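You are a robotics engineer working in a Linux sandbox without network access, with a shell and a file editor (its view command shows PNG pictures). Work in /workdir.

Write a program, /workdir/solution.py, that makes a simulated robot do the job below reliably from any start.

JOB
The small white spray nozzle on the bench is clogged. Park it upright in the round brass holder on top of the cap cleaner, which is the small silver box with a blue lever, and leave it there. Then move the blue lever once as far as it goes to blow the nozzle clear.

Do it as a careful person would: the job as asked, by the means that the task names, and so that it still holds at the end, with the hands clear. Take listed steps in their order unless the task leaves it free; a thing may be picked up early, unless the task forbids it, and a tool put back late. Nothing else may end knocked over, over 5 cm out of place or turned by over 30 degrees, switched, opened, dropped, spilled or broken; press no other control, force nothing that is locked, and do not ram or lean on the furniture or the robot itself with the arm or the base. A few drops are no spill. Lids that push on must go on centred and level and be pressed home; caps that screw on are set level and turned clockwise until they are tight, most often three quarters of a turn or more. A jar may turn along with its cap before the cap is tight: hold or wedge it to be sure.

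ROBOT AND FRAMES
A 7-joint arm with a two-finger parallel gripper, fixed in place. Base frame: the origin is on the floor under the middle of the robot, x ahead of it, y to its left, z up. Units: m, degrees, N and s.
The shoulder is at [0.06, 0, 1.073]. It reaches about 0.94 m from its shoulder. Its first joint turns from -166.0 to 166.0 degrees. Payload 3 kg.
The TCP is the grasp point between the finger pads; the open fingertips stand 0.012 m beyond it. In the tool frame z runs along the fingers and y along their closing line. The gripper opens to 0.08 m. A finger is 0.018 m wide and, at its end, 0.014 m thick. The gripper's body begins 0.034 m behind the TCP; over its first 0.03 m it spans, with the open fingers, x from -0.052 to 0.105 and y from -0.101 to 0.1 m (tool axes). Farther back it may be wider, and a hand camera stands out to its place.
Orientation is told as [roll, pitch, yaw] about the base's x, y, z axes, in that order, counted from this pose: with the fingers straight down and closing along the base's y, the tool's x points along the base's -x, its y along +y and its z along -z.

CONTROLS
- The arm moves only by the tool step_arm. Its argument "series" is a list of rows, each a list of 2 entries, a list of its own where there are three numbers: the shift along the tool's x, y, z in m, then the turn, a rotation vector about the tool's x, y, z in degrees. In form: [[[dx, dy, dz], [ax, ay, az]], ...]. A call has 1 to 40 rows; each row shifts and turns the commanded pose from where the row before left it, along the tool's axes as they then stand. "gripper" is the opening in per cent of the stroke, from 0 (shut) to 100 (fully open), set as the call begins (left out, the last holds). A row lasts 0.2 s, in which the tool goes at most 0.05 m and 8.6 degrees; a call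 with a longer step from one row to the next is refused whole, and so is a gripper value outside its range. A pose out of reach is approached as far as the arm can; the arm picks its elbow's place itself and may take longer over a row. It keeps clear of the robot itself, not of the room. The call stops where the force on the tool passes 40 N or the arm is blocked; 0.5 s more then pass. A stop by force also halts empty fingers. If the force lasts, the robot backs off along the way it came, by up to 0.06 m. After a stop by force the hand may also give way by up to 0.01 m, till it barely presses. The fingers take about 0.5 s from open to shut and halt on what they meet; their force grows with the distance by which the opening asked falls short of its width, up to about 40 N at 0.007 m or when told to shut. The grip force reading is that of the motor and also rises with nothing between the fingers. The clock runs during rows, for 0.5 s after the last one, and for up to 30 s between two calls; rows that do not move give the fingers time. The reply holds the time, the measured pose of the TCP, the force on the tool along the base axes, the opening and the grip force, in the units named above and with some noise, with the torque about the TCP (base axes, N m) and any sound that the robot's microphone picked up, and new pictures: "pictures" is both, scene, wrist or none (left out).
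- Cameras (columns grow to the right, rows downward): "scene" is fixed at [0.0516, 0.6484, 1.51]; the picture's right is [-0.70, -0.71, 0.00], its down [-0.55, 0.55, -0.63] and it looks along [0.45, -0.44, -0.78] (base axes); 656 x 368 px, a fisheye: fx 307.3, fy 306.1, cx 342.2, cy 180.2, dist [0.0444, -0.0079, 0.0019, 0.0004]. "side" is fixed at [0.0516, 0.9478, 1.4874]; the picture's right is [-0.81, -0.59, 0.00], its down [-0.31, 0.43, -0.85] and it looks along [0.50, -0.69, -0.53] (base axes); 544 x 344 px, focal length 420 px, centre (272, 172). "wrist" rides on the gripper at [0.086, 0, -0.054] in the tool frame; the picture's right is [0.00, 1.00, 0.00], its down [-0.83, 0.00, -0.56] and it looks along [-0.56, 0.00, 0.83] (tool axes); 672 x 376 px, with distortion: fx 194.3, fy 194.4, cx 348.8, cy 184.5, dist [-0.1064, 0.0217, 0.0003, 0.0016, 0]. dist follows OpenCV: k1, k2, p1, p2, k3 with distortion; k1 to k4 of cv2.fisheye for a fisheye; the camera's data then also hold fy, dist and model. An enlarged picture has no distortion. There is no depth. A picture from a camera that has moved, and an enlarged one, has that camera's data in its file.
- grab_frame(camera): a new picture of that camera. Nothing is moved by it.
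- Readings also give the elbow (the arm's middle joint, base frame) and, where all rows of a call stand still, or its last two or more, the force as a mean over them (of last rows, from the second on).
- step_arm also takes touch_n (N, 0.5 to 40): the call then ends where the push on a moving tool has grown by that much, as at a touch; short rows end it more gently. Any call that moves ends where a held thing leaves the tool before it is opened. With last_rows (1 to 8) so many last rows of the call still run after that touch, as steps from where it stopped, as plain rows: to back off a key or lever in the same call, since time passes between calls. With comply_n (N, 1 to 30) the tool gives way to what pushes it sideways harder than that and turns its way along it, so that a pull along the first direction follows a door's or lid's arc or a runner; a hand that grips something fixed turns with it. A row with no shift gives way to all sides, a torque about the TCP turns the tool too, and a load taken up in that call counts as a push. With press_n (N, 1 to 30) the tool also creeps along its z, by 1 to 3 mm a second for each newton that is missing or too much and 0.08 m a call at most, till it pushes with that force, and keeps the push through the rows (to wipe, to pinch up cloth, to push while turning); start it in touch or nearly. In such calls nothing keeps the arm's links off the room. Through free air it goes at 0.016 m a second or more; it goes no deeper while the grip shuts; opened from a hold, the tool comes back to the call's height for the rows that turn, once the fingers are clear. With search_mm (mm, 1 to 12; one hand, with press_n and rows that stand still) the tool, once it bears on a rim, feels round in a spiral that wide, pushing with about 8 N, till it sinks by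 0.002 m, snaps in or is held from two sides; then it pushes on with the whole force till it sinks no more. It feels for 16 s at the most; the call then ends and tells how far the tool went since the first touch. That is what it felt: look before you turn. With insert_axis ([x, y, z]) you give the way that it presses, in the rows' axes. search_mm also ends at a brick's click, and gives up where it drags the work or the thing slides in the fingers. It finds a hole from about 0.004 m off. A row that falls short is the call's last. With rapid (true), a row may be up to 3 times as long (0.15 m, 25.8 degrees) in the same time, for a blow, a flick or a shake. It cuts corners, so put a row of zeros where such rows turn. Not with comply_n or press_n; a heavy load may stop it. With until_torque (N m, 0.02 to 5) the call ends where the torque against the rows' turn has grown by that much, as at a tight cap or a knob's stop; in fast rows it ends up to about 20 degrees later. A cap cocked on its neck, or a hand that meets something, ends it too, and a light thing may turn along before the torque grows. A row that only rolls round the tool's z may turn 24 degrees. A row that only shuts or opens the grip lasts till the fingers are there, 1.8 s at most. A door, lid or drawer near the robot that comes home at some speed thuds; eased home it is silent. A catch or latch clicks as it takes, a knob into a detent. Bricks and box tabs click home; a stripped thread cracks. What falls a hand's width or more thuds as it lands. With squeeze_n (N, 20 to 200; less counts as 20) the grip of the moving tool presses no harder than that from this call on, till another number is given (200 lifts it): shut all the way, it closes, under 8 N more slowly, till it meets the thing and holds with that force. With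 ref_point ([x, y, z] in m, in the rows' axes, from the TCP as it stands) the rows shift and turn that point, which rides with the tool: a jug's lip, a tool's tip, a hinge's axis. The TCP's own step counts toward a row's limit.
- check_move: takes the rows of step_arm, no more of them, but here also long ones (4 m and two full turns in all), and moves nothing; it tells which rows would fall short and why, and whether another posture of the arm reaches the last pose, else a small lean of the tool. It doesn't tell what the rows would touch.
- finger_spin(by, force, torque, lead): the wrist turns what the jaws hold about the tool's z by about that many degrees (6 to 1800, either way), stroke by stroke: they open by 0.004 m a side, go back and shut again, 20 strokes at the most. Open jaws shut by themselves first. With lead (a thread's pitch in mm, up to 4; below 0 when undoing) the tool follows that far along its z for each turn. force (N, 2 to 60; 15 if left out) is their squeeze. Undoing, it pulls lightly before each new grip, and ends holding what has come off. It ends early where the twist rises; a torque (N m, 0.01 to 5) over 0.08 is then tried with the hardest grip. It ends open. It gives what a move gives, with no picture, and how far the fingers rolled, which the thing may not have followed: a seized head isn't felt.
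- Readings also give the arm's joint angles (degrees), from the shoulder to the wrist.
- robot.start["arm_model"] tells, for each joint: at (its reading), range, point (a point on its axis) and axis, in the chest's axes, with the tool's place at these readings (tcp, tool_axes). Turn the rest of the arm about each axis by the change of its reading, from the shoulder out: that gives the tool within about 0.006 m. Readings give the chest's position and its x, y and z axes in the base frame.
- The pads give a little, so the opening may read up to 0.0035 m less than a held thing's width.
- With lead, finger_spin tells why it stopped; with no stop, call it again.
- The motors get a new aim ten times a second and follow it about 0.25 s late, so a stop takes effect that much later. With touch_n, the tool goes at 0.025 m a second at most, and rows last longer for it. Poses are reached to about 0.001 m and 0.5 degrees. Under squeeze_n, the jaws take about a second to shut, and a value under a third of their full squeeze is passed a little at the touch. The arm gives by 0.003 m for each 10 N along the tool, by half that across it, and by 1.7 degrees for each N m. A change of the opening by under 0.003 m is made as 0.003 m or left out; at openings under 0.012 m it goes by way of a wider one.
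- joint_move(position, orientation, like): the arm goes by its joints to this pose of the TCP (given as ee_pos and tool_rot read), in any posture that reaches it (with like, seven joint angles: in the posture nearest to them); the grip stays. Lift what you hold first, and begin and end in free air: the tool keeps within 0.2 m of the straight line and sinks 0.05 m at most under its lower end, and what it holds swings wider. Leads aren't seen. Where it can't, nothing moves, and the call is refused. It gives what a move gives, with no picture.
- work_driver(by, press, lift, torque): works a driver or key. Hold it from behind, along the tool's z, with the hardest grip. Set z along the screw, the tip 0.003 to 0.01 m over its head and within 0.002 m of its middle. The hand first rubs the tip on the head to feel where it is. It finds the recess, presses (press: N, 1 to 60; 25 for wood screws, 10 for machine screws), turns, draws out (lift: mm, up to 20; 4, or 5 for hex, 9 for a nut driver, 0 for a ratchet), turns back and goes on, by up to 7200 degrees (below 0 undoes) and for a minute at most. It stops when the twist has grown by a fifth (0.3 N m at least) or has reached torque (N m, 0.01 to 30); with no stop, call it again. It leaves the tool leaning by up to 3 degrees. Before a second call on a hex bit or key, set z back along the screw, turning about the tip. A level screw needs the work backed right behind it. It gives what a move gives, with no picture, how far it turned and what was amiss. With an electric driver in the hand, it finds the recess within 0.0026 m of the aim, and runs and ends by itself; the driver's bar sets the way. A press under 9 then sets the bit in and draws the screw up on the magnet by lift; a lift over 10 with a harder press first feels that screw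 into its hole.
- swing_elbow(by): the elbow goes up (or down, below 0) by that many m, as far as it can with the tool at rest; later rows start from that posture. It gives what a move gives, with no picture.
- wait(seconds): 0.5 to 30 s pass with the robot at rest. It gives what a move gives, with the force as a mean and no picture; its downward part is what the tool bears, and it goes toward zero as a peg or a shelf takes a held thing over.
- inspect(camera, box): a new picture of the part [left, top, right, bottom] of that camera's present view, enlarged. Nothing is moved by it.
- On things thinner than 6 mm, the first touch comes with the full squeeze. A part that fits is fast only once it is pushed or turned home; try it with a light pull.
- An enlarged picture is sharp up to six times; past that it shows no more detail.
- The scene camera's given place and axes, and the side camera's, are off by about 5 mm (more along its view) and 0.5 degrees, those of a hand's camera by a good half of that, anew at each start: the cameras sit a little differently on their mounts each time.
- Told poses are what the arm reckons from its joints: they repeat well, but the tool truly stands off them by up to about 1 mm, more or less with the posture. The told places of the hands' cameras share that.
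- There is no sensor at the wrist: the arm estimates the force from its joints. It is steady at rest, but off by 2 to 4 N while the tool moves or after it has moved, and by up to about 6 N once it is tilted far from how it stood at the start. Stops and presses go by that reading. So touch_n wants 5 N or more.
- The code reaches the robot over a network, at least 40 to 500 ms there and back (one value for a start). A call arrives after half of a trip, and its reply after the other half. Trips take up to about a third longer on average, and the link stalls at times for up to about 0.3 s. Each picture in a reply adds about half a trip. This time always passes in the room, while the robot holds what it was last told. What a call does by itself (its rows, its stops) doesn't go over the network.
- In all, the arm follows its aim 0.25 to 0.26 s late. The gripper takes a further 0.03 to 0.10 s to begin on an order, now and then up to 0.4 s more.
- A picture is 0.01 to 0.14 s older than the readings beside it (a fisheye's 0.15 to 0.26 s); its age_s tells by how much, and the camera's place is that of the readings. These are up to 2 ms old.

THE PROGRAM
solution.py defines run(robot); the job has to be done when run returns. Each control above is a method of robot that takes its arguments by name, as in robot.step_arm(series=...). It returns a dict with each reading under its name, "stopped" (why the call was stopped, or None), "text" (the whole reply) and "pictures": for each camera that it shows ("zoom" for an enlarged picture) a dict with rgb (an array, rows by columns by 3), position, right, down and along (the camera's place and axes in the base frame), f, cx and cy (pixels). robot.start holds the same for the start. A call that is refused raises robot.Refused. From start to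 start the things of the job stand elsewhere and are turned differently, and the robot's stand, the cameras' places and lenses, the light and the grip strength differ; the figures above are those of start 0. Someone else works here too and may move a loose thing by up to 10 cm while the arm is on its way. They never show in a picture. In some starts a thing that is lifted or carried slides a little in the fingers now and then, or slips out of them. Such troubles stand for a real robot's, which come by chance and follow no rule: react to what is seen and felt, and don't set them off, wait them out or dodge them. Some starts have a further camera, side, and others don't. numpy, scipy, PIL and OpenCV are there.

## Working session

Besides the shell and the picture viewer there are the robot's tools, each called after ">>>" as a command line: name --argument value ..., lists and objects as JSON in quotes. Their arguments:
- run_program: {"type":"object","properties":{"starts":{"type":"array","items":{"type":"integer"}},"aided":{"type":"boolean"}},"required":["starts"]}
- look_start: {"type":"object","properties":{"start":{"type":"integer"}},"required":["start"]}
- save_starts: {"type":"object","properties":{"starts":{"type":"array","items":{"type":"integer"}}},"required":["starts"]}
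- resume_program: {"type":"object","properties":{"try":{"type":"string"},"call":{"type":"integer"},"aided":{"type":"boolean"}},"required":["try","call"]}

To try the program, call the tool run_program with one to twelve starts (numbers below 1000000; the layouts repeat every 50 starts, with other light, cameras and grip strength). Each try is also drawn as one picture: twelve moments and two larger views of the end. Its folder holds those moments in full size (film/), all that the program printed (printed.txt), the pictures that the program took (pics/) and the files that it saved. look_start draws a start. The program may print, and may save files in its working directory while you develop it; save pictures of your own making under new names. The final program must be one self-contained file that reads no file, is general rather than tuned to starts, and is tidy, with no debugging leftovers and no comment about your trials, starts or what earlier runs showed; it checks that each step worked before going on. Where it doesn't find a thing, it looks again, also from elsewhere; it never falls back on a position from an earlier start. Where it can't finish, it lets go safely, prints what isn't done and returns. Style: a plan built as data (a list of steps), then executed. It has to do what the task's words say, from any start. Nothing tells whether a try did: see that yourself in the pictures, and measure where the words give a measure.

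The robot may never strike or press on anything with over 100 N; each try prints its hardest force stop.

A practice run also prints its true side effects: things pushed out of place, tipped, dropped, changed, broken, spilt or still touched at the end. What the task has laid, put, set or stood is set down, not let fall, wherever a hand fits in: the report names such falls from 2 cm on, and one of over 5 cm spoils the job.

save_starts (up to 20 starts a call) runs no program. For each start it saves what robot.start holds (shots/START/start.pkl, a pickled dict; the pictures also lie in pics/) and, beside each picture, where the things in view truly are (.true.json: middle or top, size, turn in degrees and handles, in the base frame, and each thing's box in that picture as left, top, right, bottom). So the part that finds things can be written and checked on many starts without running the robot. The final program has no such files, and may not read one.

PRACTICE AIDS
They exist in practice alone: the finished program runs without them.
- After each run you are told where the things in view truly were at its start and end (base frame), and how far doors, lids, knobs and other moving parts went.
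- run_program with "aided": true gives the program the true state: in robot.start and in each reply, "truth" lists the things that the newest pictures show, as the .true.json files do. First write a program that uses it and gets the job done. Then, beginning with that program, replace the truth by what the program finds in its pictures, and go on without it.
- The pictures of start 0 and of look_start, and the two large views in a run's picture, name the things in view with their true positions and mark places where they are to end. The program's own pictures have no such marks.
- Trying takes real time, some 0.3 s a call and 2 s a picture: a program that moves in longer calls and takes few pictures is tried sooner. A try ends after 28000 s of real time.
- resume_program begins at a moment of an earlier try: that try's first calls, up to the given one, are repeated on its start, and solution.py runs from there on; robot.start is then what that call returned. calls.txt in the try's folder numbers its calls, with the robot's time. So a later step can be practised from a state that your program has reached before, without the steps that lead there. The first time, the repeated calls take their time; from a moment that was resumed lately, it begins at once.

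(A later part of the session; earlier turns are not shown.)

>>> run_program --starts '[656,658,659,660,661,663,664,665,666,667,670,672]'

```text
start 656: the program ran to its end; ended at 311 s after 151 calls; force stops 0; side effects: none; picture: runs/043_start656/film.png
truly, at the start (base frame, m): clogged nozzle middle [0.304, 0.33, 0.887], turned 142.0 degrees; cap cleaner spigot top [0.332, 0.502, 0.944], turned -135.0 degrees; cap cleaner air lever middle [0.377, 0.467, 0.977], turned to -0.0 degrees (shut 0.0, open 35.0); ink bottle cap middle [0.064, 0.544, 1.021], turned -45.0 degrees; ink bottle cap middle [0.007, 0.601, 1.021], turned -45.0 degrees; ink bottle middle [0.064, 0.544, 0.947], turned -45.0 degrees; ink bottle middle [0.007, 0.601, 0.947], turned -45.0 degrees; ink mixer cup middle [0.191, 0.7, 0.975], slid to -0.0 (shut 0.0, open 0.005); ink mixer switch middle [0.107, 0.659, 0.906], turned to -0.0 degrees (shut 0.0, open 50.0); clogged caps dish middle [0.351, 0.238, 0.888], turned -45.0 degrees
truly, at the end (base frame, m): clogged nozzle middle [0.332, 0.502, 0.951], turned -115.0 degrees; cap cleaner spigot top [0.332, 0.502, 0.944], turned -135.0 degrees; cap cleaner air lever middle [0.377, 0.467, 0.977], turned to -0.0 degrees (shut 0.0, open 35.0); ink bottle cap middle [0.064, 0.544, 1.021], turned -45.0 degrees; ink bottle middle [0.064, 0.544, 0.947], turned -45.0 degrees; ink bottle cap middle [0.007, 0.601, 1.021], turned -45.0 degrees; clogged caps dish middle [0.351, 0.238, 0.888], turned -45.0 degrees; ink mixer cup middle [0.191, 0.7, 0.975], slid to -0.0 (shut 0.0, open 0.005); ink bottle middle [0.007, 0.601, 0.947], turned -45.0 degrees; ink mixer switch middle [0.107, 0.659, 0.906], turned to -0.0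 degrees (shut 0.0, open 50.0)
truly, parts that move: cap cleaner air lever turns from 0 (shut) to 35 (open) degrees: -0 at the start, -0 to 35 on the way, -0 at the end; ink mixer cup slides from 0 (shut) to 5 (open) mm: -0 at the start, -0 to -0 on the way, -0 at the end; ink mixer switch turns from 0 (shut) to 50 (open) degrees: -0 at the start, -0 to -0 on the way, -0 at the end; compressor switch turns from 0 (shut) to 50 (open) degrees: -0 at the start, -0 to -0 on the way, -0 at the end; compressor drain valve turns from 0 (shut) to 90 (open) degrees: 0 at the start, 0 to 0 on the way, 0 at the end; black tint pump slides from 0 (shut) to 13 (open) mm: -0 at the start, -0 to -0 on the way, -0 at the end; yellow tint pump slides from 0 (shut) to 13 (open) mm: -0 at the start, -0 to -0 on the way, -0 at the end; right aerosol bench drawer slides from 0 (shut) to 360 (open) mm: 0 at the start, 0 to 0 on the way, 0 at the end
Could not pick up the nozzle: the nozzle is no longer where it was.
Could not park the nozzle in the holder: the nozzle slipped out of the fingers.
The nozzle stands in the holder and the lever has been moved once to its stop.

start 658: the program ran to its end; ended at 189 s after 107 calls; force stops 0; side effects: none; picture: runs/043_start658/film.png
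truly, at the start (base frame, m): clogged nozzle middle [0.422, 0.383, 0.887], turned 27.0 degrees; cap cleaner spigot top [0.368, 0.537, 0.944], turned -135.0 degrees; cap cleaner air lever middle [0.412, 0.503, 0.977], turned to -0.0 degrees (shut 0.0, open 35.0); compressor switch middle [0.747, 0.28, 1.059], turned to -0.0 degrees (shut 0.0, open 50.0); clogged caps dish middle [0.503, 0.204, 0.888], turned -45.0 degrees
truly, at the end (base frame, m): clogged nozzle middle [0.367, 0.537, 0.951], turned 45.0 degrees; cap cleaner spigot top [0.368, 0.537, 0.944], turned -135.0 degrees; cap cleaner air lever middle [0.412, 0.503, 0.977], turned to -0.0 degrees (shut 0.0, open 35.0); ink bottle cap middle [0.099, 0.58, 1.021], turned -45.0 degrees; ink bottle middle [0.099, 0.58, 0.947], turned -45.0 degrees; ink bottle cap middle [0.042, 0.636, 1.021], turned -45.0 degrees; ink mixer cup middle [0.226, 0.735, 0.975], slid to -0.0 (shut 0.0, open 0.005); ink bottle middle [0.042, 0.636, 0.947], turned -45.0 degrees; ink mixer switch middle [0.142, 0.694, 0.906], turned to -0.0 degrees (shut 0.0, open 50.0)
truly, parts that move: cap cleaner air lever turns from 0 (shut) to 35 (open) degrees: -0 at the start, -0 to 35 on the way, -0 at the end; compressor switch turns from 0 (shut) to 50 (open) degrees: -0 at the start, -0 to -0 on the way, -0 at the end; ink mixer cup slides from 0 (shut) to 5 (open) mm: -0 at the start, -0 to -0 on the way, -0 at the end; ink mixer switch turns from 0 (shut) to 50 (open) degrees: -0 at the start, -0 to -0 on the way, -0 at the end; compressor drain valve turns from 0 (shut) to 90 (open) degrees: 0 at the start, 0 to 0 on the way, 0 at the end; black tint pump slides from 0 (shut) to 13 (open) mm: -0 at the start, -0 to -0 on the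 way, -0 at the end; right aerosol bench drawer slides from 0 (shut) to 360 (open) mm: 0 at the start, 0 to 0 on the way, 0 at the end
Could not pick up the nozzle: the nozzle is no longer where it was.
The nozzle stands in the holder and the lever has been moved once to its stop.

start 659: the program ran to its end; ended at 180 s after 85 calls; force stops 0; side effects: none; picture: runs/043_start659/film.png
truly, at the start (base frame, m): clogged nozzle middle [0.476, 0.49, 0.887], turned -28.0 degrees; cap cleaner spigot top [0.69, 0.17, 0.944], turned -180.0 degrees; cap cleaner air lever middle [0.697, 0.114, 0.977], turned to -0.0 degrees (shut 0.0, open 35.0); clogged caps dish middle [0.55, 0.049, 0.888], turned -90.0 degrees; compressor switch middle [0.776, -0.28, 1.059], turned to -0.0 degrees (shut 0.0, open 50.0); compressor drain valve middle [0.733, -0.3, 0.949], turned to 0.0 degrees (shut 0.0, open 90.0)
truly, at the end (base frame, m): clogged nozzle middle [0.689, 0.171, 0.951], turned -8.0 degrees; cap cleaner spigot top [0.69, 0.17, 0.944], turned -180.0 degrees; cap cleaner air lever middle [0.697, 0.114, 0.977], turned to -0.0 degrees (shut 0.0, open 35.0); ink bottle cap middle [0.53, 0.39, 1.021], turned -90.0 degrees; clogged caps dish middle [0.55, 0.049, 0.888], turned -90.0 degrees; ink bottle middle [0.53, 0.39, 0.947], turned -90.0 degrees; ink bottle cap middle [0.53, 0.47, 1.021], turned -90.0 degrees; ink mixer cup middle [0.73, 0.41, 0.975], slid to -0.0 (shut 0.0, open 0.005); ink bottle middle [0.53, 0.47, 0.947], turned -90.0 degrees; ink mixer switch middle [0.641, 0.44, 0.906], turned to -0.0 degrees (shut 0.0, open 50.0)
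truly, parts that move: cap cleaner air lever turns from 0 (shut) to 35 (open) degrees: -0 at the start, -0 to 35 on the way, -0 at the end; compressor switch turns from 0 (shut) to 50 (open) degrees: -0 at the start, -0 to -0 on the way, -0 at the end; compressor drain valve turns from 0 (shut) to 90 (open) degrees: 0 at the start, 0 to 0 on the way, 0 at the end; ink mixer cup slides from 0 (shut) to 5 (open) mm: -0 at the start, -0 to -0 on the way, -0 at the end; ink mixer switch turns from 0 (shut) to 50 (open) degrees: -0 at the start, -0 to -0 on the way, -0 at the end; black tint pump slides from 0 (shut) to 13 (open) mm: -0 at the start, -0 to -0 on the way, -0 at the end; blue tint pump slides from 0 (shut) to 13 (open) mm: -0 at the start, -0 to -0 on the way, -0 at the end; right aerosol bench drawer slides from 0 (shut) to 360 (open) mm: 0 at the start, 0 to 0 on the way, 0 at the end
The nozzle stands in the holder and the lever has been moved once to its stop.

start 660: the program ran to its end; ended at 280 s after 159 calls; force stops 0; side effects: none; picture: runs/043_start660/film.png
truly, at the start (base frame, m): clogged nozzle middle [0.165, 0.523, 0.887], turned -20.0 degrees; cap cleaner spigot top [0.368, 0.537, 0.944], turned -135.0 degrees; cap cleaner air lever middle [0.412, 0.503, 0.977], turned to -0.0 degrees (shut 0.0, open 35.0); ink bottle cap middle [0.099, 0.58, 1.021], turned -45.0 degrees; ink bottle cap middle [0.042, 0.636, 1.021], turned -45.0 degrees; ink bottle middle [0.099, 0.58, 0.947], turned -45.0 degrees; ink bottle middle [0.042, 0.636, 0.947], turned -45.0 degrees; stirring stick middle [-0.102, 0.774, 0.988], turned -45.0 degrees
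truly, at the end (base frame, m): clogged nozzle middle [0.367, 0.538, 0.951], turned 85.0 degrees; cap cleaner spigot top [0.368, 0.537, 0.944], turned -135.0 degrees; cap cleaner air lever middle [0.412, 0.503, 0.977], turned to -0.0 degrees (shut 0.0, open 35.0); ink bottle cap middle [0.099, 0.58, 1.021], turned -45.0 degrees; ink bottle middle [0.099, 0.58, 0.947], turned -45.0 degrees; ink bottle cap middle [0.042, 0.636, 1.021], turned -45.0 degrees; ink mixer cup middle [0.226, 0.735, 0.975], slid to -0.0 (shut 0.0, open 0.005); clogged caps dish middle [0.432, 0.275, 0.888], turned -45.0 degrees; ink bottle middle [0.042, 0.636, 0.947], turned -45.0 degrees; ink mixer switch middle [0.142, 0.694, 0.906], turned to -0.0 degrees (shut 0.0, open 50.0)
truly, parts that move: cap cleaner air lever turns from 0 (shut) to 35 (open) degrees: -0 at the start, -0 to 35 on the way, -0 at the end; ink mixer cup slides from 0 (shut) to 5 (open) mm: -0 at the start, -0 to -0 on the way, -0 at the end; ink mixer switch turns from 0 (shut) to 50 (open) degrees: -0 at the start, -0 to -0 on the way, -0 at the end; compressor switch turns from 0 (shut) to 50 (open) degrees: -0 at the start, -0 to -0 on the way, -0 at the end; compressor drain valve turns from 0 (shut) to 90 (open) degrees: 0 at the start, 0 to 0 on the way, 0 at the end; black tint pump slides from 0 (shut) to 13 (open) mm: -0 at the start, -0 to -0 on the way, -0 at the end; right aerosol bench drawer slides from 0 (shut) to 360 (open) mm: 0 at the start, 0 to 0 on the way, 0 at the end
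Could not park the nozzle in the holder: the nozzle slipped out of the fingers.
The nozzle stands in the holder and the lever has been moved once to its stop.

start 661: the program ran to its end; ended at 172 s after 88 calls; force stops 0; side effects: none; picture: runs/043_start661/film.png
truly, at the start (base frame, m): clogged nozzle middle [0.439, 0.407, 0.887], turned 2.0 degrees; cap cleaner spigot top [0.403, 0.573, 0.944], turned -135.0 degrees; cap cleaner air lever middle [0.448, 0.538, 0.977], turned to -0.0 degrees (shut 0.0, open 35.0); clogged caps dish middle [0.561, 0.217, 0.888], turned -45.0 degrees; compressor switch middle [0.782, 0.316, 1.059], turned to -0.0 degrees (shut 0.0, open 50.0); ink bottle cap middle [0.134, 0.615, 1.021], turned -45.0 degrees; compressor drain valve middle [0.766, 0.271, 0.949], turned to 0.0 degrees (shut 0.0, open 90.0)
truly, at the end (base frame, m): clogged nozzle middle [0.403, 0.573, 0.951], turned -152.0 degrees; cap cleaner spigot top [0.403, 0.573, 0.944], turned -135.0 degrees; cap cleaner air lever middle [0.448, 0.538, 0.977], turned to -0.0 degrees (shut 0.0, open 35.0); ink bottle cap middle [0.134, 0.615, 1.021], turned -45.0 degrees; ink bottle middle [0.134, 0.615, 0.947], turned -45.0 degrees; ink bottle cap middle [0.078, 0.672, 1.021], turned -45.0 degrees; ink mixer cup middle [0.262, 0.771, 0.975], slid to -0.0 (shut 0.0, open 0.005); ink bottle middle [0.078, 0.672, 0.947], turned -45.0 degrees; ink mixer switch middle [0.178, 0.729, 0.906], turned to -0.0 degrees (shut 0.0, open 50.0)
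truly, parts that move: cap cleaner air lever turns from 0 (shut) to 35 (open) degrees: -0 at the start, -0 to 35 on the way, -0 at the end; compressor switch turns from 0 (shut) to 50 (open) degrees: -0 at the start, -0 to -0 on the way, -0 at the end; compressor drain valve turns from 0 (shut) to 90 (open) degrees: 0 at the start, 0 to 0 on the way, 0 at the end; ink mixer cup slides from 0 (shut) to 5 (open) mm: -0 at the start, -0 to -0 on the way, -0 at the end; ink mixer switch turns from 0 (shut) to 50 (open) degrees: -0 at the start, -0 to -0 on the way, -0 at the end; black tint pump slides from 0 (shut) to 13 (open) mm: -0 at the start, -0 to -0 on the way, -0 at the end
The nozzle stands in the holder and the lever has been moved once to its stop.

start 663: the program ran to its end; ended at 159 s after 84 calls; force stops 0; side effects: none; picture: runs/043_start663/film.png
truly, at the start (base frame, m): clogged nozzle middle [0.207, 0.544, 0.887], turned -146.0 degrees; cap cleaner spigot top [0.368, 0.608, 0.944], turned -135.0 degrees; cap cleaner air lever middle [0.412, 0.573, 0.977], turned to -0.0 degrees (shut 0.0, open 35.0); clogged caps dish middle [0.377, 0.401, 0.888], turned -45.0 degrees; compressor switch middle [0.747, 0.351, 1.059], turned to -0.0 degrees (shut 0.0, open 50.0)
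truly, at the end (base frame, m): clogged nozzle middle [0.367, 0.609, 0.951], turned -172.0 degrees; cap cleaner spigot top [0.368, 0.608, 0.944], turned -135.0 degrees; cap cleaner air lever middle [0.412, 0.573, 0.977], turned to -0.0 degrees (shut 0.0, open 35.0); ink bottle cap middle [0.099, 0.651, 1.021], turned -45.0 degrees; ink bottle middle [0.099, 0.651, 0.947], turned -45.0 degrees; ink bottle cap middle [0.042, 0.707, 1.021], turned -45.0 degrees; clogged caps dish middle [0.377, 0.401, 0.888], turned -45.0 degrees; ink mixer cup middle [0.226, 0.806, 0.975], slid to -0.0 (shut 0.0, open 0.005); ink bottle middle [0.042, 0.707, 0.947], turned -45.0 degrees; ink mixer switch middle [0.142, 0.765, 0.906], turned to -0.0 degrees (shut 0.0, open 50.0)
truly, parts that move: cap cleaner air lever turns from 0 (shut) to 35 (open) degrees: -0 at the start, -0 to 35 on the way, -0 at the end; compressor switch turns from 0 (shut) to 50 (open) degrees: -0 at the start, -0 to -0 on the way, -0 at the end; compressor drain valve turns from 0 (shut) to 90 (open) degrees: 0 at the start, 0 to 0 on the way, 0 at the end; ink mixer cup slides from 0 (shut) to 5 (open) mm: -0 at the start, -0 to -0 on the way, -0 at the end; ink mixer switch turns from 0 (shut) to 50 (open) degrees: -0 at the start, -0 to -0 on the way, -0 at the end; black tint pump slides from 0 (shut) to 13 (open) mm: -0 at the start, -0 to -0 on the way, -0 at the end; right aerosol bench drawer slides from 0 (shut) to 360 (open) mm: 0 at the start, 0 to 0 on the way, 0 at the end
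The nozzle stands in the holder and the lever has been moved once to its stop.

start 664: the program ran to its end; ended at 250 s after 132 calls; force stops 0; side effects: none; picture: runs/043_start664/film.png
truly, at the start (base frame, m): clogged nozzle middle [0.395, 0.444, 0.887], turned -58.0 degrees; cap cleaner spigot top [0.59, 0.07, 0.944], turned -180.0 degrees; cap cleaner air lever middle [0.597, 0.014, 0.977], turned to -0.0 degrees (shut 0.0, open 35.0); ink bottle cap middle [0.43, 0.29, 1.021], turned -90.0 degrees; ink bottle cap middle [0.43, 0.37, 1.021], turned -90.0 degrees; ink bottle middle [0.43, 0.29, 0.947], turned -90.0 degrees; ink bottle middle [0.43, 0.37, 0.947], turned -90.0 degrees; stirring stick middle [0.425, 0.57, 0.988], turned -90.0 degrees; stirring stick middle [0.475, 0.57, 0.988], turned -90.0 degrees; black tint pump middle [0.705, 0.525, 1.224], slid to -0.0 (shut 0.0, open 0.013); ink mixer cup middle [0.63, 0.31, 0.975], slid to -0.0 (shut 0.0, open 0.005); ink mixer switch middle [0.541, 0.34, 0.906], turned to -0.0 degrees (shut 0.0, open 50.0)
truly, at the end (base frame, m): clogged nozzle middle [0.59, 0.07, 0.951], turned 97.0 degrees; cap cleaner spigot top [0.59, 0.07, 0.944], turned -180.0 degrees; cap cleaner air lever middle [0.597, 0.014, 0.977], turned to -0.0 degrees (shut 0.0, open 35.0); ink bottle cap middle [0.43, 0.29, 1.021], turned -90.0 degrees; clogged caps dish middle [0.45, -0.039, 0.888], turned -90.0 degrees; ink bottle middle [0.43, 0.29, 0.947], turned -90.0 degrees; ink bottle cap middle [0.43, 0.37, 1.021], turned -90.0 degrees; ink mixer cup middle [0.63, 0.31, 0.975], slid to -0.0 (shut 0.0, open 0.005); ink bottle middle [0.43, 0.37, 0.947], turned -90.0 degrees; ink mixer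 switch middle [0.541, 0.34, 0.906], turned to -0.0 degrees (shut 0.0, open 50.0)
truly, parts that move: cap cleaner air lever turns from 0 (shut) to 35 (open) degrees: -0 at the start, -0 to 35 on the way, -0 at the end; black tint pump slides from 0 (shut) to 13 (open) mm: -0 at the start, -0 to -0 on the way, -0 at the end; ink mixer cup slides from 0 (shut) to 5 (open) mm: -0 at the start, -0 to -0 on the way, -0 at the end; ink mixer switch turns from 0 (shut) to 50 (open) degrees: -0 at the start, -0 to -0 on the way, -0 at the end; compressor switch turns from 0 (shut) to 50 (open) degrees: -0 at the start, -0 to -0 on the way, -0 at the end; compressor drain valve turns from 0 (shut) to 90 (open) degrees: 0 at the start, 0 to 0 on the way, 0 at the end; blue tint pump slides from 0 (shut) to 13 (open) mm: -0 at the start, -0 to -0 on the way, -0 at the end; yellow tint pump slides from 0 (shut) to 13 (open) mm: -0 at the start, -0 to -0 on the way, -0 at the end
Could not stand the nozzle where it can be taken: the nozzle is no longer where it was.
The nozzle stands in the holder and the lever has been moved once to its stop.

start 665: the program ran to its end; ended at 169 s after 88 calls; force stops 0; side effects: none; picture: runs/043_start665/film.png
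truly, at the start (base frame, m): clogged nozzle middle [0.341, 0.33, 0.887], turned 64.0 degrees; cap cleaner spigot top [0.332, 0.502, 0.944], turned -135.0 degrees; cap cleaner air lever middle [0.377, 0.467, 0.977], turned to -0.0 degrees (shut 0.0, open 35.0); clogged caps dish middle [0.422, 0.214, 0.888], turned -45.0 degrees; compressor switch middle [0.712, 0.245, 1.059], turned to -0.0 degrees (shut 0.0, open 50.0)
truly, at the end (base frame, m): clogged nozzle middle [0.331, 0.503, 0.951], turned 59.0 degrees; cap cleaner spigot top [0.332, 0.502, 0.944], turned -135.0 degrees; cap cleaner air lever middle [0.377, 0.467, 0.977], turned to -0.0 degrees (shut 0.0, open 35.0); ink bottle cap middle [0.064, 0.544, 1.021], turned -45.0 degrees; ink bottle middle [0.064, 0.544, 0.947], turned -45.0 degrees; ink bottle cap middle [0.007, 0.601, 1.021], turned -45.0 degrees; ink mixer cup middle [0.191, 0.7, 0.975], slid to -0.0 (shut 0.0, open 0.005); ink bottle middle [0.007, 0.601, 0.947], turned -45.0 degrees; clogged caps dish middle [0.422, 0.214, 0.888], turned -45.0 degrees; ink mixer switch middle [0.107, 0.659, 0.906], turned to -0.0 degrees (shut 0.0, open 50.0)
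truly, parts that move: cap cleaner air lever turns from 0 (shut) to 35 (open) degrees: -0 at the start, -0 to 35 on the way, -0 at the end; compressor switch turns from 0 (shut) to 50 (open) degrees: -0 at the start, -0 to -0 on the way, -0 at the end; compressor drain valve turns from 0 (shut) to 90 (open) degrees: 0 at the start, 0 to 0 on the way, 0 at the end; ink mixer cup slides from 0 (shut) to 5 (open) mm: -0 at the start, -0 to -0 on the way, -0 at the end; ink mixer switch turns from 0 (shut) to 50 (open) degrees: -0 at the start, -0 to -0 on the way, -0 at the end; black tint pump slides from 0 (shut) to 13 (open) mm: -0 at the start, -0 to -0 on the way, -0 at the end; yellow tint pump slides from 0 (shut) to 13 (open) mm: -0 at the start, -0 to -0 on the way, -0 at the end; right aerosol bench drawer slides from 0 (shut) to 360 (open) mm: 0 at the start, 0 to 0 on the way, 0 at the end
The nozzle stands in the holder and the lever has been moved once to its stop.

start 666: the program ran to its end; ended at 270 s after 138 calls; force stops 0; side effects: none; picture: runs/043_start666/film.png
truly, at the start (base frame, m): clogged nozzle middle [0.032, 0.497, 0.887], turned 85.0 degrees; cap cleaner spigot top [0.368, 0.467, 0.944], turned -135.0 degrees; cap cleaner air lever middle [0.412, 0.432, 0.977], turned to -0.0 degrees (shut 0.0, open 35.0); ink bottle cap middle [0.099, 0.509, 1.021], turned -45.0 degrees; ink bottle cap middle [0.042, 0.566, 1.021], turned -45.0 degrees; ink bottle middle [0.099, 0.509, 0.947], turned -45.0 degrees; ink bottle middle [0.042, 0.566, 0.947], turned -45.0 degrees; ink mixer cup middle [0.226, 0.665, 0.975], slid to -0.0 (shut 0.0, open 0.005); ink mixer switch middle [0.142, 0.623, 0.906], turned to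 -0.0 degrees (shut 0.0, open 50.0); black tint pump middle [0.127, 0.87, 1.224], slid to -0.0 (shut 0.0, open 0.013); stirring stick middle [-0.067, 0.739, 0.988], turned -45.0 degrees; stirring stick middle [-0.102, 0.704, 0.988], turned -45.0 degrees
truly, at the end (base frame, m): clogged nozzle middle [0.367, 0.466, 0.951], turned 37.0 degrees; cap cleaner spigot top [0.368, 0.467, 0.944], turned -135.0 degrees; cap cleaner air lever middle [0.412, 0.432, 0.977], turned to -0.0 degrees (shut 0.0, open 35.0); ink bottle cap middle [0.099, 0.509, 1.021], turned -45.0 degrees; ink bottle middle [0.099, 0.509, 0.947], turned -45.0 degrees; ink bottle cap middle [0.042, 0.566, 1.021], turned -45.0 degrees; ink mixer cup middle [0.226, 0.665, 0.975], slid to -0.0 (shut 0.0, open 0.005); clogged caps dish middle [0.433, 0.204, 0.888], turned -45.0 degrees; ink bottle middle [0.042, 0.566, 0.947], turned -45.0 degrees; ink mixer switch middle [0.142, 0.623, 0.906], turned to -0.0 degrees (shut 0.0, open 50.0)
truly, parts that move: cap cleaner air lever turns from 0 (shut) to 35 (open) degrees: -0 at the start, -0 to 35 on the way, -0 at the end; ink mixer cup slides from 0 (shut) to 5 (open) mm: -0 at the start, -0 to -0 on the way, -0 at the end; ink mixer switch turns from 0 (shut) to 50 (open) degrees: -0 at the start, -0 to -0 on the way, -0 at the end; black tint pump slides from 0 (shut) to 13 (open) mm: -0 at the start, -0 to -0 on the way, -0 at the end; compressor switch turns from 0 (shut) to 50 (open) degrees: -0 at the start, -0 to -0 on the way, -0 at the end; compressor drain valve turns from 0 (shut) to 90 (open) degrees: 0 at the start, 0 to 0 on the way, 0 at the end; yellow tint pump slides from 0 (shut) to 13 (open) mm: -0 at the start, -0 to -0 on the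 way, -0 at the end; right aerosol bench drawer slides from 0 (shut) to 360 (open) mm: 0 at the start, 0 to 0 on the way, 0 at the end
Could not pick up the nozzle: the nozzle is no longer where it was.
The nozzle stands in the holder and the lever has been moved once to its stop.

start 667: the program ran to its end; ended at 210 s after 114 calls; force stops 0; side effects: none; picture: runs/043_start667/film.png
truly, at the start (base frame, m): clogged nozzle middle [0.325, -0.31, 0.887], turned -11.0 degrees; cap cleaner spigot top [0.537, -0.368, 0.944], turned 135.0 degrees; cap cleaner air lever middle [0.503, -0.412, 0.977], turned to -0.0 degrees (shut 0.0, open 35.0); compressor switch middle [0.28, -0.747, 1.059], turned to -0.0 degrees (shut 0.0, open 50.0); clogged caps dish middle [0.202, -0.506, 0.888], turned -135.0 degrees
truly, at the end (base frame, m): clogged nozzle middle [0.537, -0.367, 0.951], turned -13.0 degrees; cap cleaner spigot top [0.537, -0.368, 0.944], turned 135.0 degrees; cap cleaner air lever middle [0.503, -0.412, 0.977], turned to -0.0 degrees (shut 0.0, open 35.0); ink bottle cap middle [0.58, -0.099, 1.021], turned -135.0 degrees; ink bottle middle [0.58, -0.099, 0.947], turned -135.0 degrees; ink bottle cap middle [0.636, -0.042, 1.021], turned -135.0 degrees; ink mixer cup middle [0.735, -0.226, 0.975], slid to -0.0 (shut 0.0, open 0.005); ink bottle middle [0.636, -0.042, 0.947], turned -135.0 degrees; ink mixer switch middle [0.694, -0.142, 0.906], turned to -0.0 degrees (shut 0.0, open 50.0)
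truly, parts that move: cap cleaner air lever turns from 0 (shut) to 35 (open) degrees: -0 at the start, -0 to 35 on the way, -0 at the end; compressor switch turns from 0 (shut) to 50 (open) degrees: -0 at the start, -0 to -0 on the way, -0 at the end; ink mixer cup slides from 0 (shut) to 5 (open) mm: -0 at the start, -0 to -0 on the way, -0 at the end; ink mixer switch turns from 0 (shut) to 50 (open) degrees: -0 at the start, -0 to -0 on the way, -0 at the end; compressor drain valve turns from 0 (shut) to 90 (open) degrees: 0 at the start, 0 to 0 on the way, 0 at the end; black tint pump slides from 0 (shut) to 13 (open) mm: -0 at the start, -0 to -0 on the way, -0 at the end
Could not pick up the nozzle: the nozzle is no longer where it was.
The nozzle stands in the holder and the lever has been moved once to its stop.

start 670: the program ran to its end; ended at 192 s after 112 calls; force stops 0; side effects: none; picture: runs/043_start670/film.png
truly, at the start (base frame, m): clogged nozzle middle [0.587, 0.126, 0.887], turned -109.0 degrees; cap cleaner spigot top [0.69, 0.12, 0.944], turned 180.0 degrees; cap cleaner air lever middle [0.697, 0.064, 0.977], turned to -0.0 degrees (shut 0.0, open 35.0); ink bottle cap middle [0.53, 0.34, 1.021], turned -90.0 degrees; ink bottle middle [0.53, 0.34, 0.947], turned -90.0 degrees; ink bottle cap middle [0.53, 0.42, 1.021], turned -90.0 degrees; clogged caps dish middle [0.55, -0.027, 0.888], turned -90.0 degrees; ink mixer cup middle [0.73, 0.36, 0.975], slid to -0.0 (shut 0.0, open 0.005); ink bottle middle [0.53, 0.42, 0.947], turned -90.0 degrees; ink mixer switch middle [0.642, 0.39, 0.906], turned to -0.0 degrees (shut 0.0, open 50.0)
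truly, at the end (base frame, m): clogged nozzle middle [0.689, 0.12, 0.951], turned -105.0 degrees; cap cleaner spigot top [0.69, 0.12, 0.944], turned 180.0 degrees; cap cleaner air lever middle [0.697, 0.064, 0.977], turned to -0.0 degrees (shut 0.0, open 35.0); ink bottle cap middle [0.53, 0.34, 1.021], turned -90.0 degrees; ink bottle middle [0.53, 0.34, 0.947], turned -90.0 degrees; clogged caps dish middle [0.55, -0.027, 0.888], turned -90.0 degrees; ink bottle cap middle [0.53, 0.42, 1.021], turned -90.0 degrees; ink mixer cup middle [0.73, 0.36, 0.975], slid to -0.0 (shut 0.0, open 0.005); ink bottle middle [0.53, 0.42, 0.947], turned -90.0 degrees; ink mixer switch middle [0.642, 0.39, 0.906], turned to -0.0 degrees (shut 0.0, open 50.0)
truly, parts that move: cap cleaner air lever turns from 0 (shut) to 35 (open) degrees: -0 at the start, -0 to 35 on the way, -0 at the end; ink mixer cup slides from 0 (shut) to 5 (open) mm: -0 at the start, -0 to -0 on the way, -0 at the end; ink mixer switch turns from 0 (shut) to 50 (open) degrees: -0 at the start, -0 to -0 on the way, -0 at the end; compressor switch turns from 0 (shut) to 50 (open) degrees: -0 at the start, -0 to -0 on the way, -0 at the end; compressor drain valve turns from 0 (shut) to 90 (open) degrees: 0 at the start, 0 to 0 on the way, 0 at the end; black tint pump slides from 0 (shut) to 13 (open) mm: -0 at the start, -0 to -0 on the way, -0 at the end; right aerosol bench drawer slides from 0 (shut) to 360 (open) mm: 0 at the start, 0 to 0 on the way, 0 at the end
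Could not pick up the nozzle: the nozzle is no longer where it was.
The nozzle stands in the holder and the lever has been moved once to its stop.

start 672: the program ran to its end; ended at 152 s after 84 calls; force stops 0; side effects: none; picture: runs/043_start672/film.png
truly, at the start (base frame, m): clogged nozzle middle [0.533, 0.27, 0.887], turned 80.0 degrees; cap cleaner spigot top [0.438, 0.537, 0.944], turned -135.0 degrees; cap cleaner air lever middle [0.483, 0.503, 0.977], turned to -0.0 degrees (shut 0.0, open 35.0); compressor switch middle [0.818, 0.28, 1.059], turned to -0.0 degrees (shut 0.0, open 50.0); clogged caps dish middle [0.606, 0.172, 0.888], turned -45.0 degrees
truly, at the end (base frame, m): clogged nozzle middle [0.437, 0.537, 0.951], turned 85.0 degrees; cap cleaner spigot top [0.438, 0.537, 0.944], turned -135.0 degrees; cap cleaner air lever middle [0.483, 0.503, 0.977], turned to -0.0 degrees (shut 0.0, open 35.0); ink bottle cap middle [0.17, 0.58, 1.021], turned -45.0 degrees; ink bottle middle [0.17, 0.58, 0.947], turned -45.0 degrees; ink bottle cap middle [0.113, 0.636, 1.021], turned -45.0 degrees; ink mixer cup middle [0.297, 0.735, 0.975], slid to -0.0 (shut 0.0, open 0.005); ink bottle middle [0.113, 0.636, 0.947], turned -45.0 degrees; ink mixer switch middle [0.213, 0.694, 0.906], turned to -0.0 degrees (shut 0.0, open 50.0)
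truly, parts that move: cap cleaner air lever turns from 0 (shut) to 35 (open) degrees: -0 at the start, -0 to 35 on the way, -0 at the end; compressor switch turns from 0 (shut) to 50 (open) degrees: -0 at the start, -0 to -0 on the way, -0 at the end; ink mixer cup slides from 0 (shut) to 5 (open) mm: -0 at the start, -0 to -0 on the way, -0 at the end; ink mixer switch turns from 0 (shut) to 50 (open) degrees: -0 at the start, -0 to -0 on the way, -0 at the end; compressor drain valve turns from 0 (shut) to 90 (open) degrees: 0 at the start, 0 to 0 on the way, 0 at the end; black tint pump slides from 0 (shut) to 13 (open) mm: -0 at the start, -0 to -0 on the way, -0 at the end; blue tint pump slides from 0 (shut) to 13 (open) mm: -0 at the start, -0 to -0 on the way, -0 at the end
The nozzle stands in the holder and the lever has been moved once to its stop.
```

View /workdir/runs/043_start656/film.png

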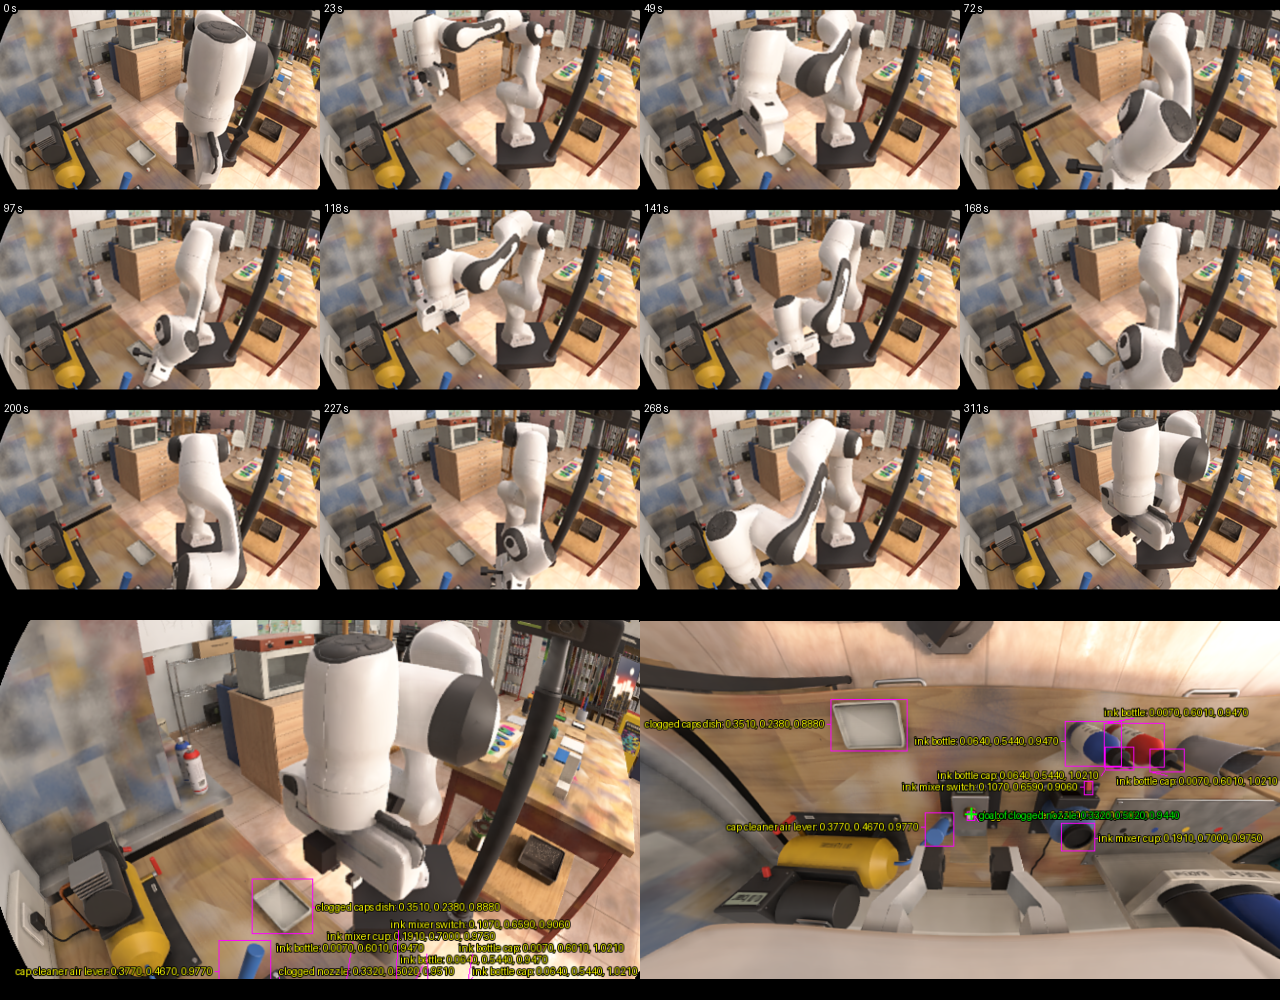

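```bash
cd /workdir && ls runs/043_start656 runs/043_start656/pics | head -80
```

```text
runs/043_start656:
calls.txt
film
film.png
pics
printed.txt
solution.py

runs/043_start656/pics:
000_scene.json
000_scene.png
000_side.json
000_side.png
000_wrist.json
000_wrist.png
002_wrist.json
002_wrist.png
005_wrist.json
005_wrist.png
007_wrist.json
007_wrist.png
010_wrist.json
010_wrist.png
011_zoom.json
011_zoom.png
014_wrist.json
014_wrist.png
016_wrist.json
016_wrist.png
017_zoom.json
017_zoom.png
020_wrist.json
020_wrist.png
021_zoom.json
021_zoom.png
023_wrist.json
023_wrist.png
026_wrist.json
026_wrist.png
028_wrist.json
028_wrist.png
029_zoom.json
029_zoom.png
032_wrist.json
032_wrist.png
033_zoom.json
033_zoom.png
035_wrist.json
035_wrist.png
039_wrist.json
039_wrist.png
040_zoom.json
040_zoom.png
045_zoom.json
045_zoom.png
049_zoom.json
049_zoom.png
053_zoom.json
053_zoom.png
057_zoom.json
057_zoom.png
060_zoom.json
060_zoom.png
064_zoom.json
064_zoom.png
069_wrist.json
069_wrist.png
073_wrist.json
073_wrist.png
076_wrist.json
076_wrist.png
081_zoom.json
081_zoom.png
085_zoom.json
085_zoom.png
089_zoom.json
089_zoom.png
095_zoom.json
095_zoom.png
103_zoom.json
```

```bash
cd /workdir && cat > dev/ends.py <<'EOF'
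import sys, glob, cv2, numpy as np
run = sys.argv[1]
tiles = []
for d in sorted(glob.glob(f'/workdir/runs/{run}_start*')):
    f = sorted(glob.glob(d + '/pics/*_zoom.png'))[-1]
    im = cv2.imread(f)
    h, w = im.shape[:2]
    c = im[:, (w - h) // 2:(w + h) // 2]
    c = cv2.resize(c, (300, 300))
    cv2.putText(c, d.split('start')[-1], (5, 22), 0, 0.7, (0, 255, 0), 2)
    tiles.append(c)
while len(tiles) % 4: tiles.append(np.zeros((300, 300, 3), np.uint8))
cv2.imwrite(f'/workdir/dev/ends_{run}.png', np.vstack([np.hstack(tiles[i:i + 4]) for i in range(0, len(tiles), 4)]))
EOF
python3 dev/ends.py 043
```

```text
(no output)
```

View /workdir/dev/ends_043.png

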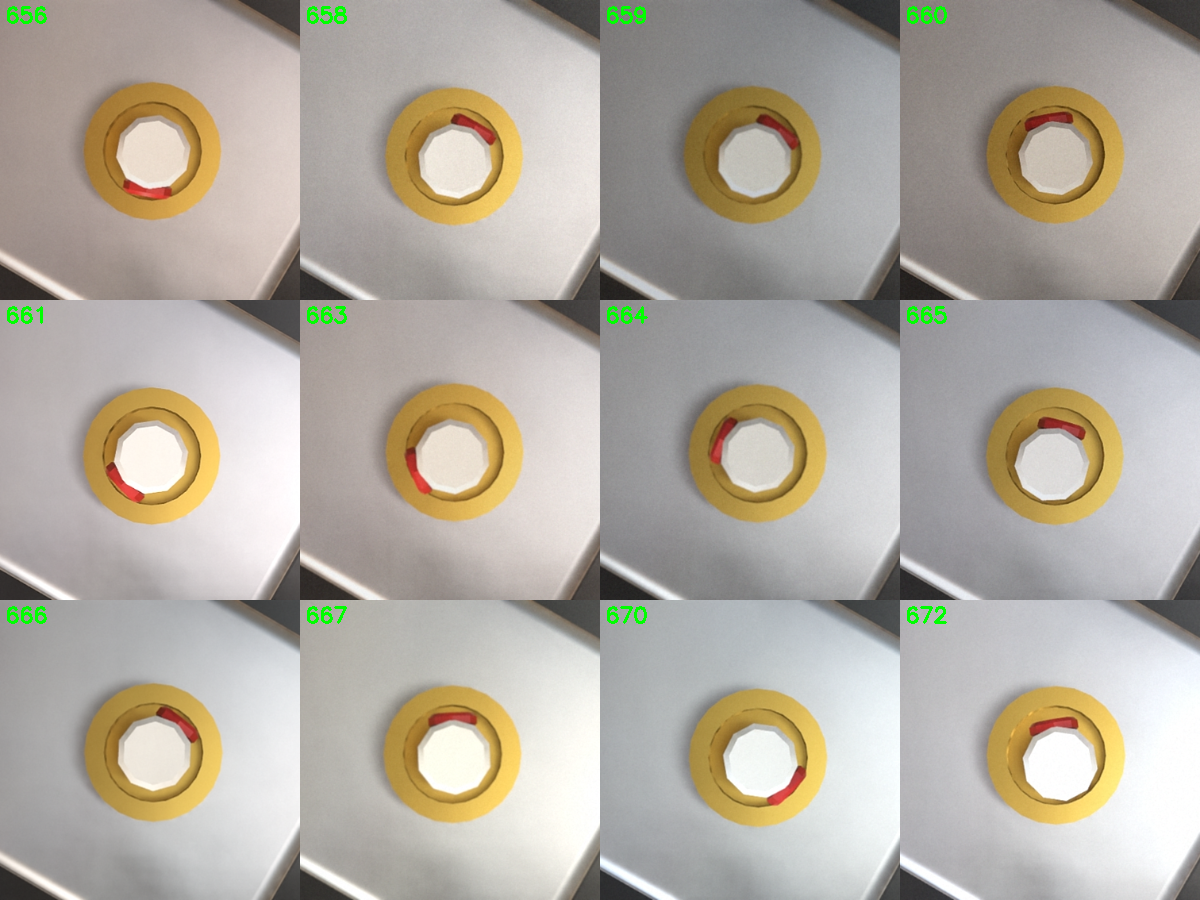

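```bash
cd /workdir && cat > dev/lastz.py <<'EOF'
import sys, glob, cv2, numpy as np
rows = []
for d in sys.argv[1:]:
    fs = sorted(glob.glob(f'/workdir/runs/{d}/pics/*_zoom.png'))
    fs = [fs[i] for i in (7, 8)] + fs[-7:-2]
    tiles = []
    for f in fs:
        im = cv2.imread(f)
        h, w = im.shape[:2]
        c = cv2.resize(im[:, (w - h) // 2:(w + h) // 2], (220, 220))
        cv2.putText(c, d.split('start')[-1] + ' ' + f.split('/')[-1][:3], (5, 18), 0, 0.55, (0, 255, 0), 2)
        tiles.append(c)
    rows.append(np.hstack(tiles))
cv2.imwrite('/workdir/dev/lastz.png', np.vstack(rows))
EOF
python3 dev/lastz.py 043_start656 043_start660 043_start664 043_start672
```

```text
(no output)
```

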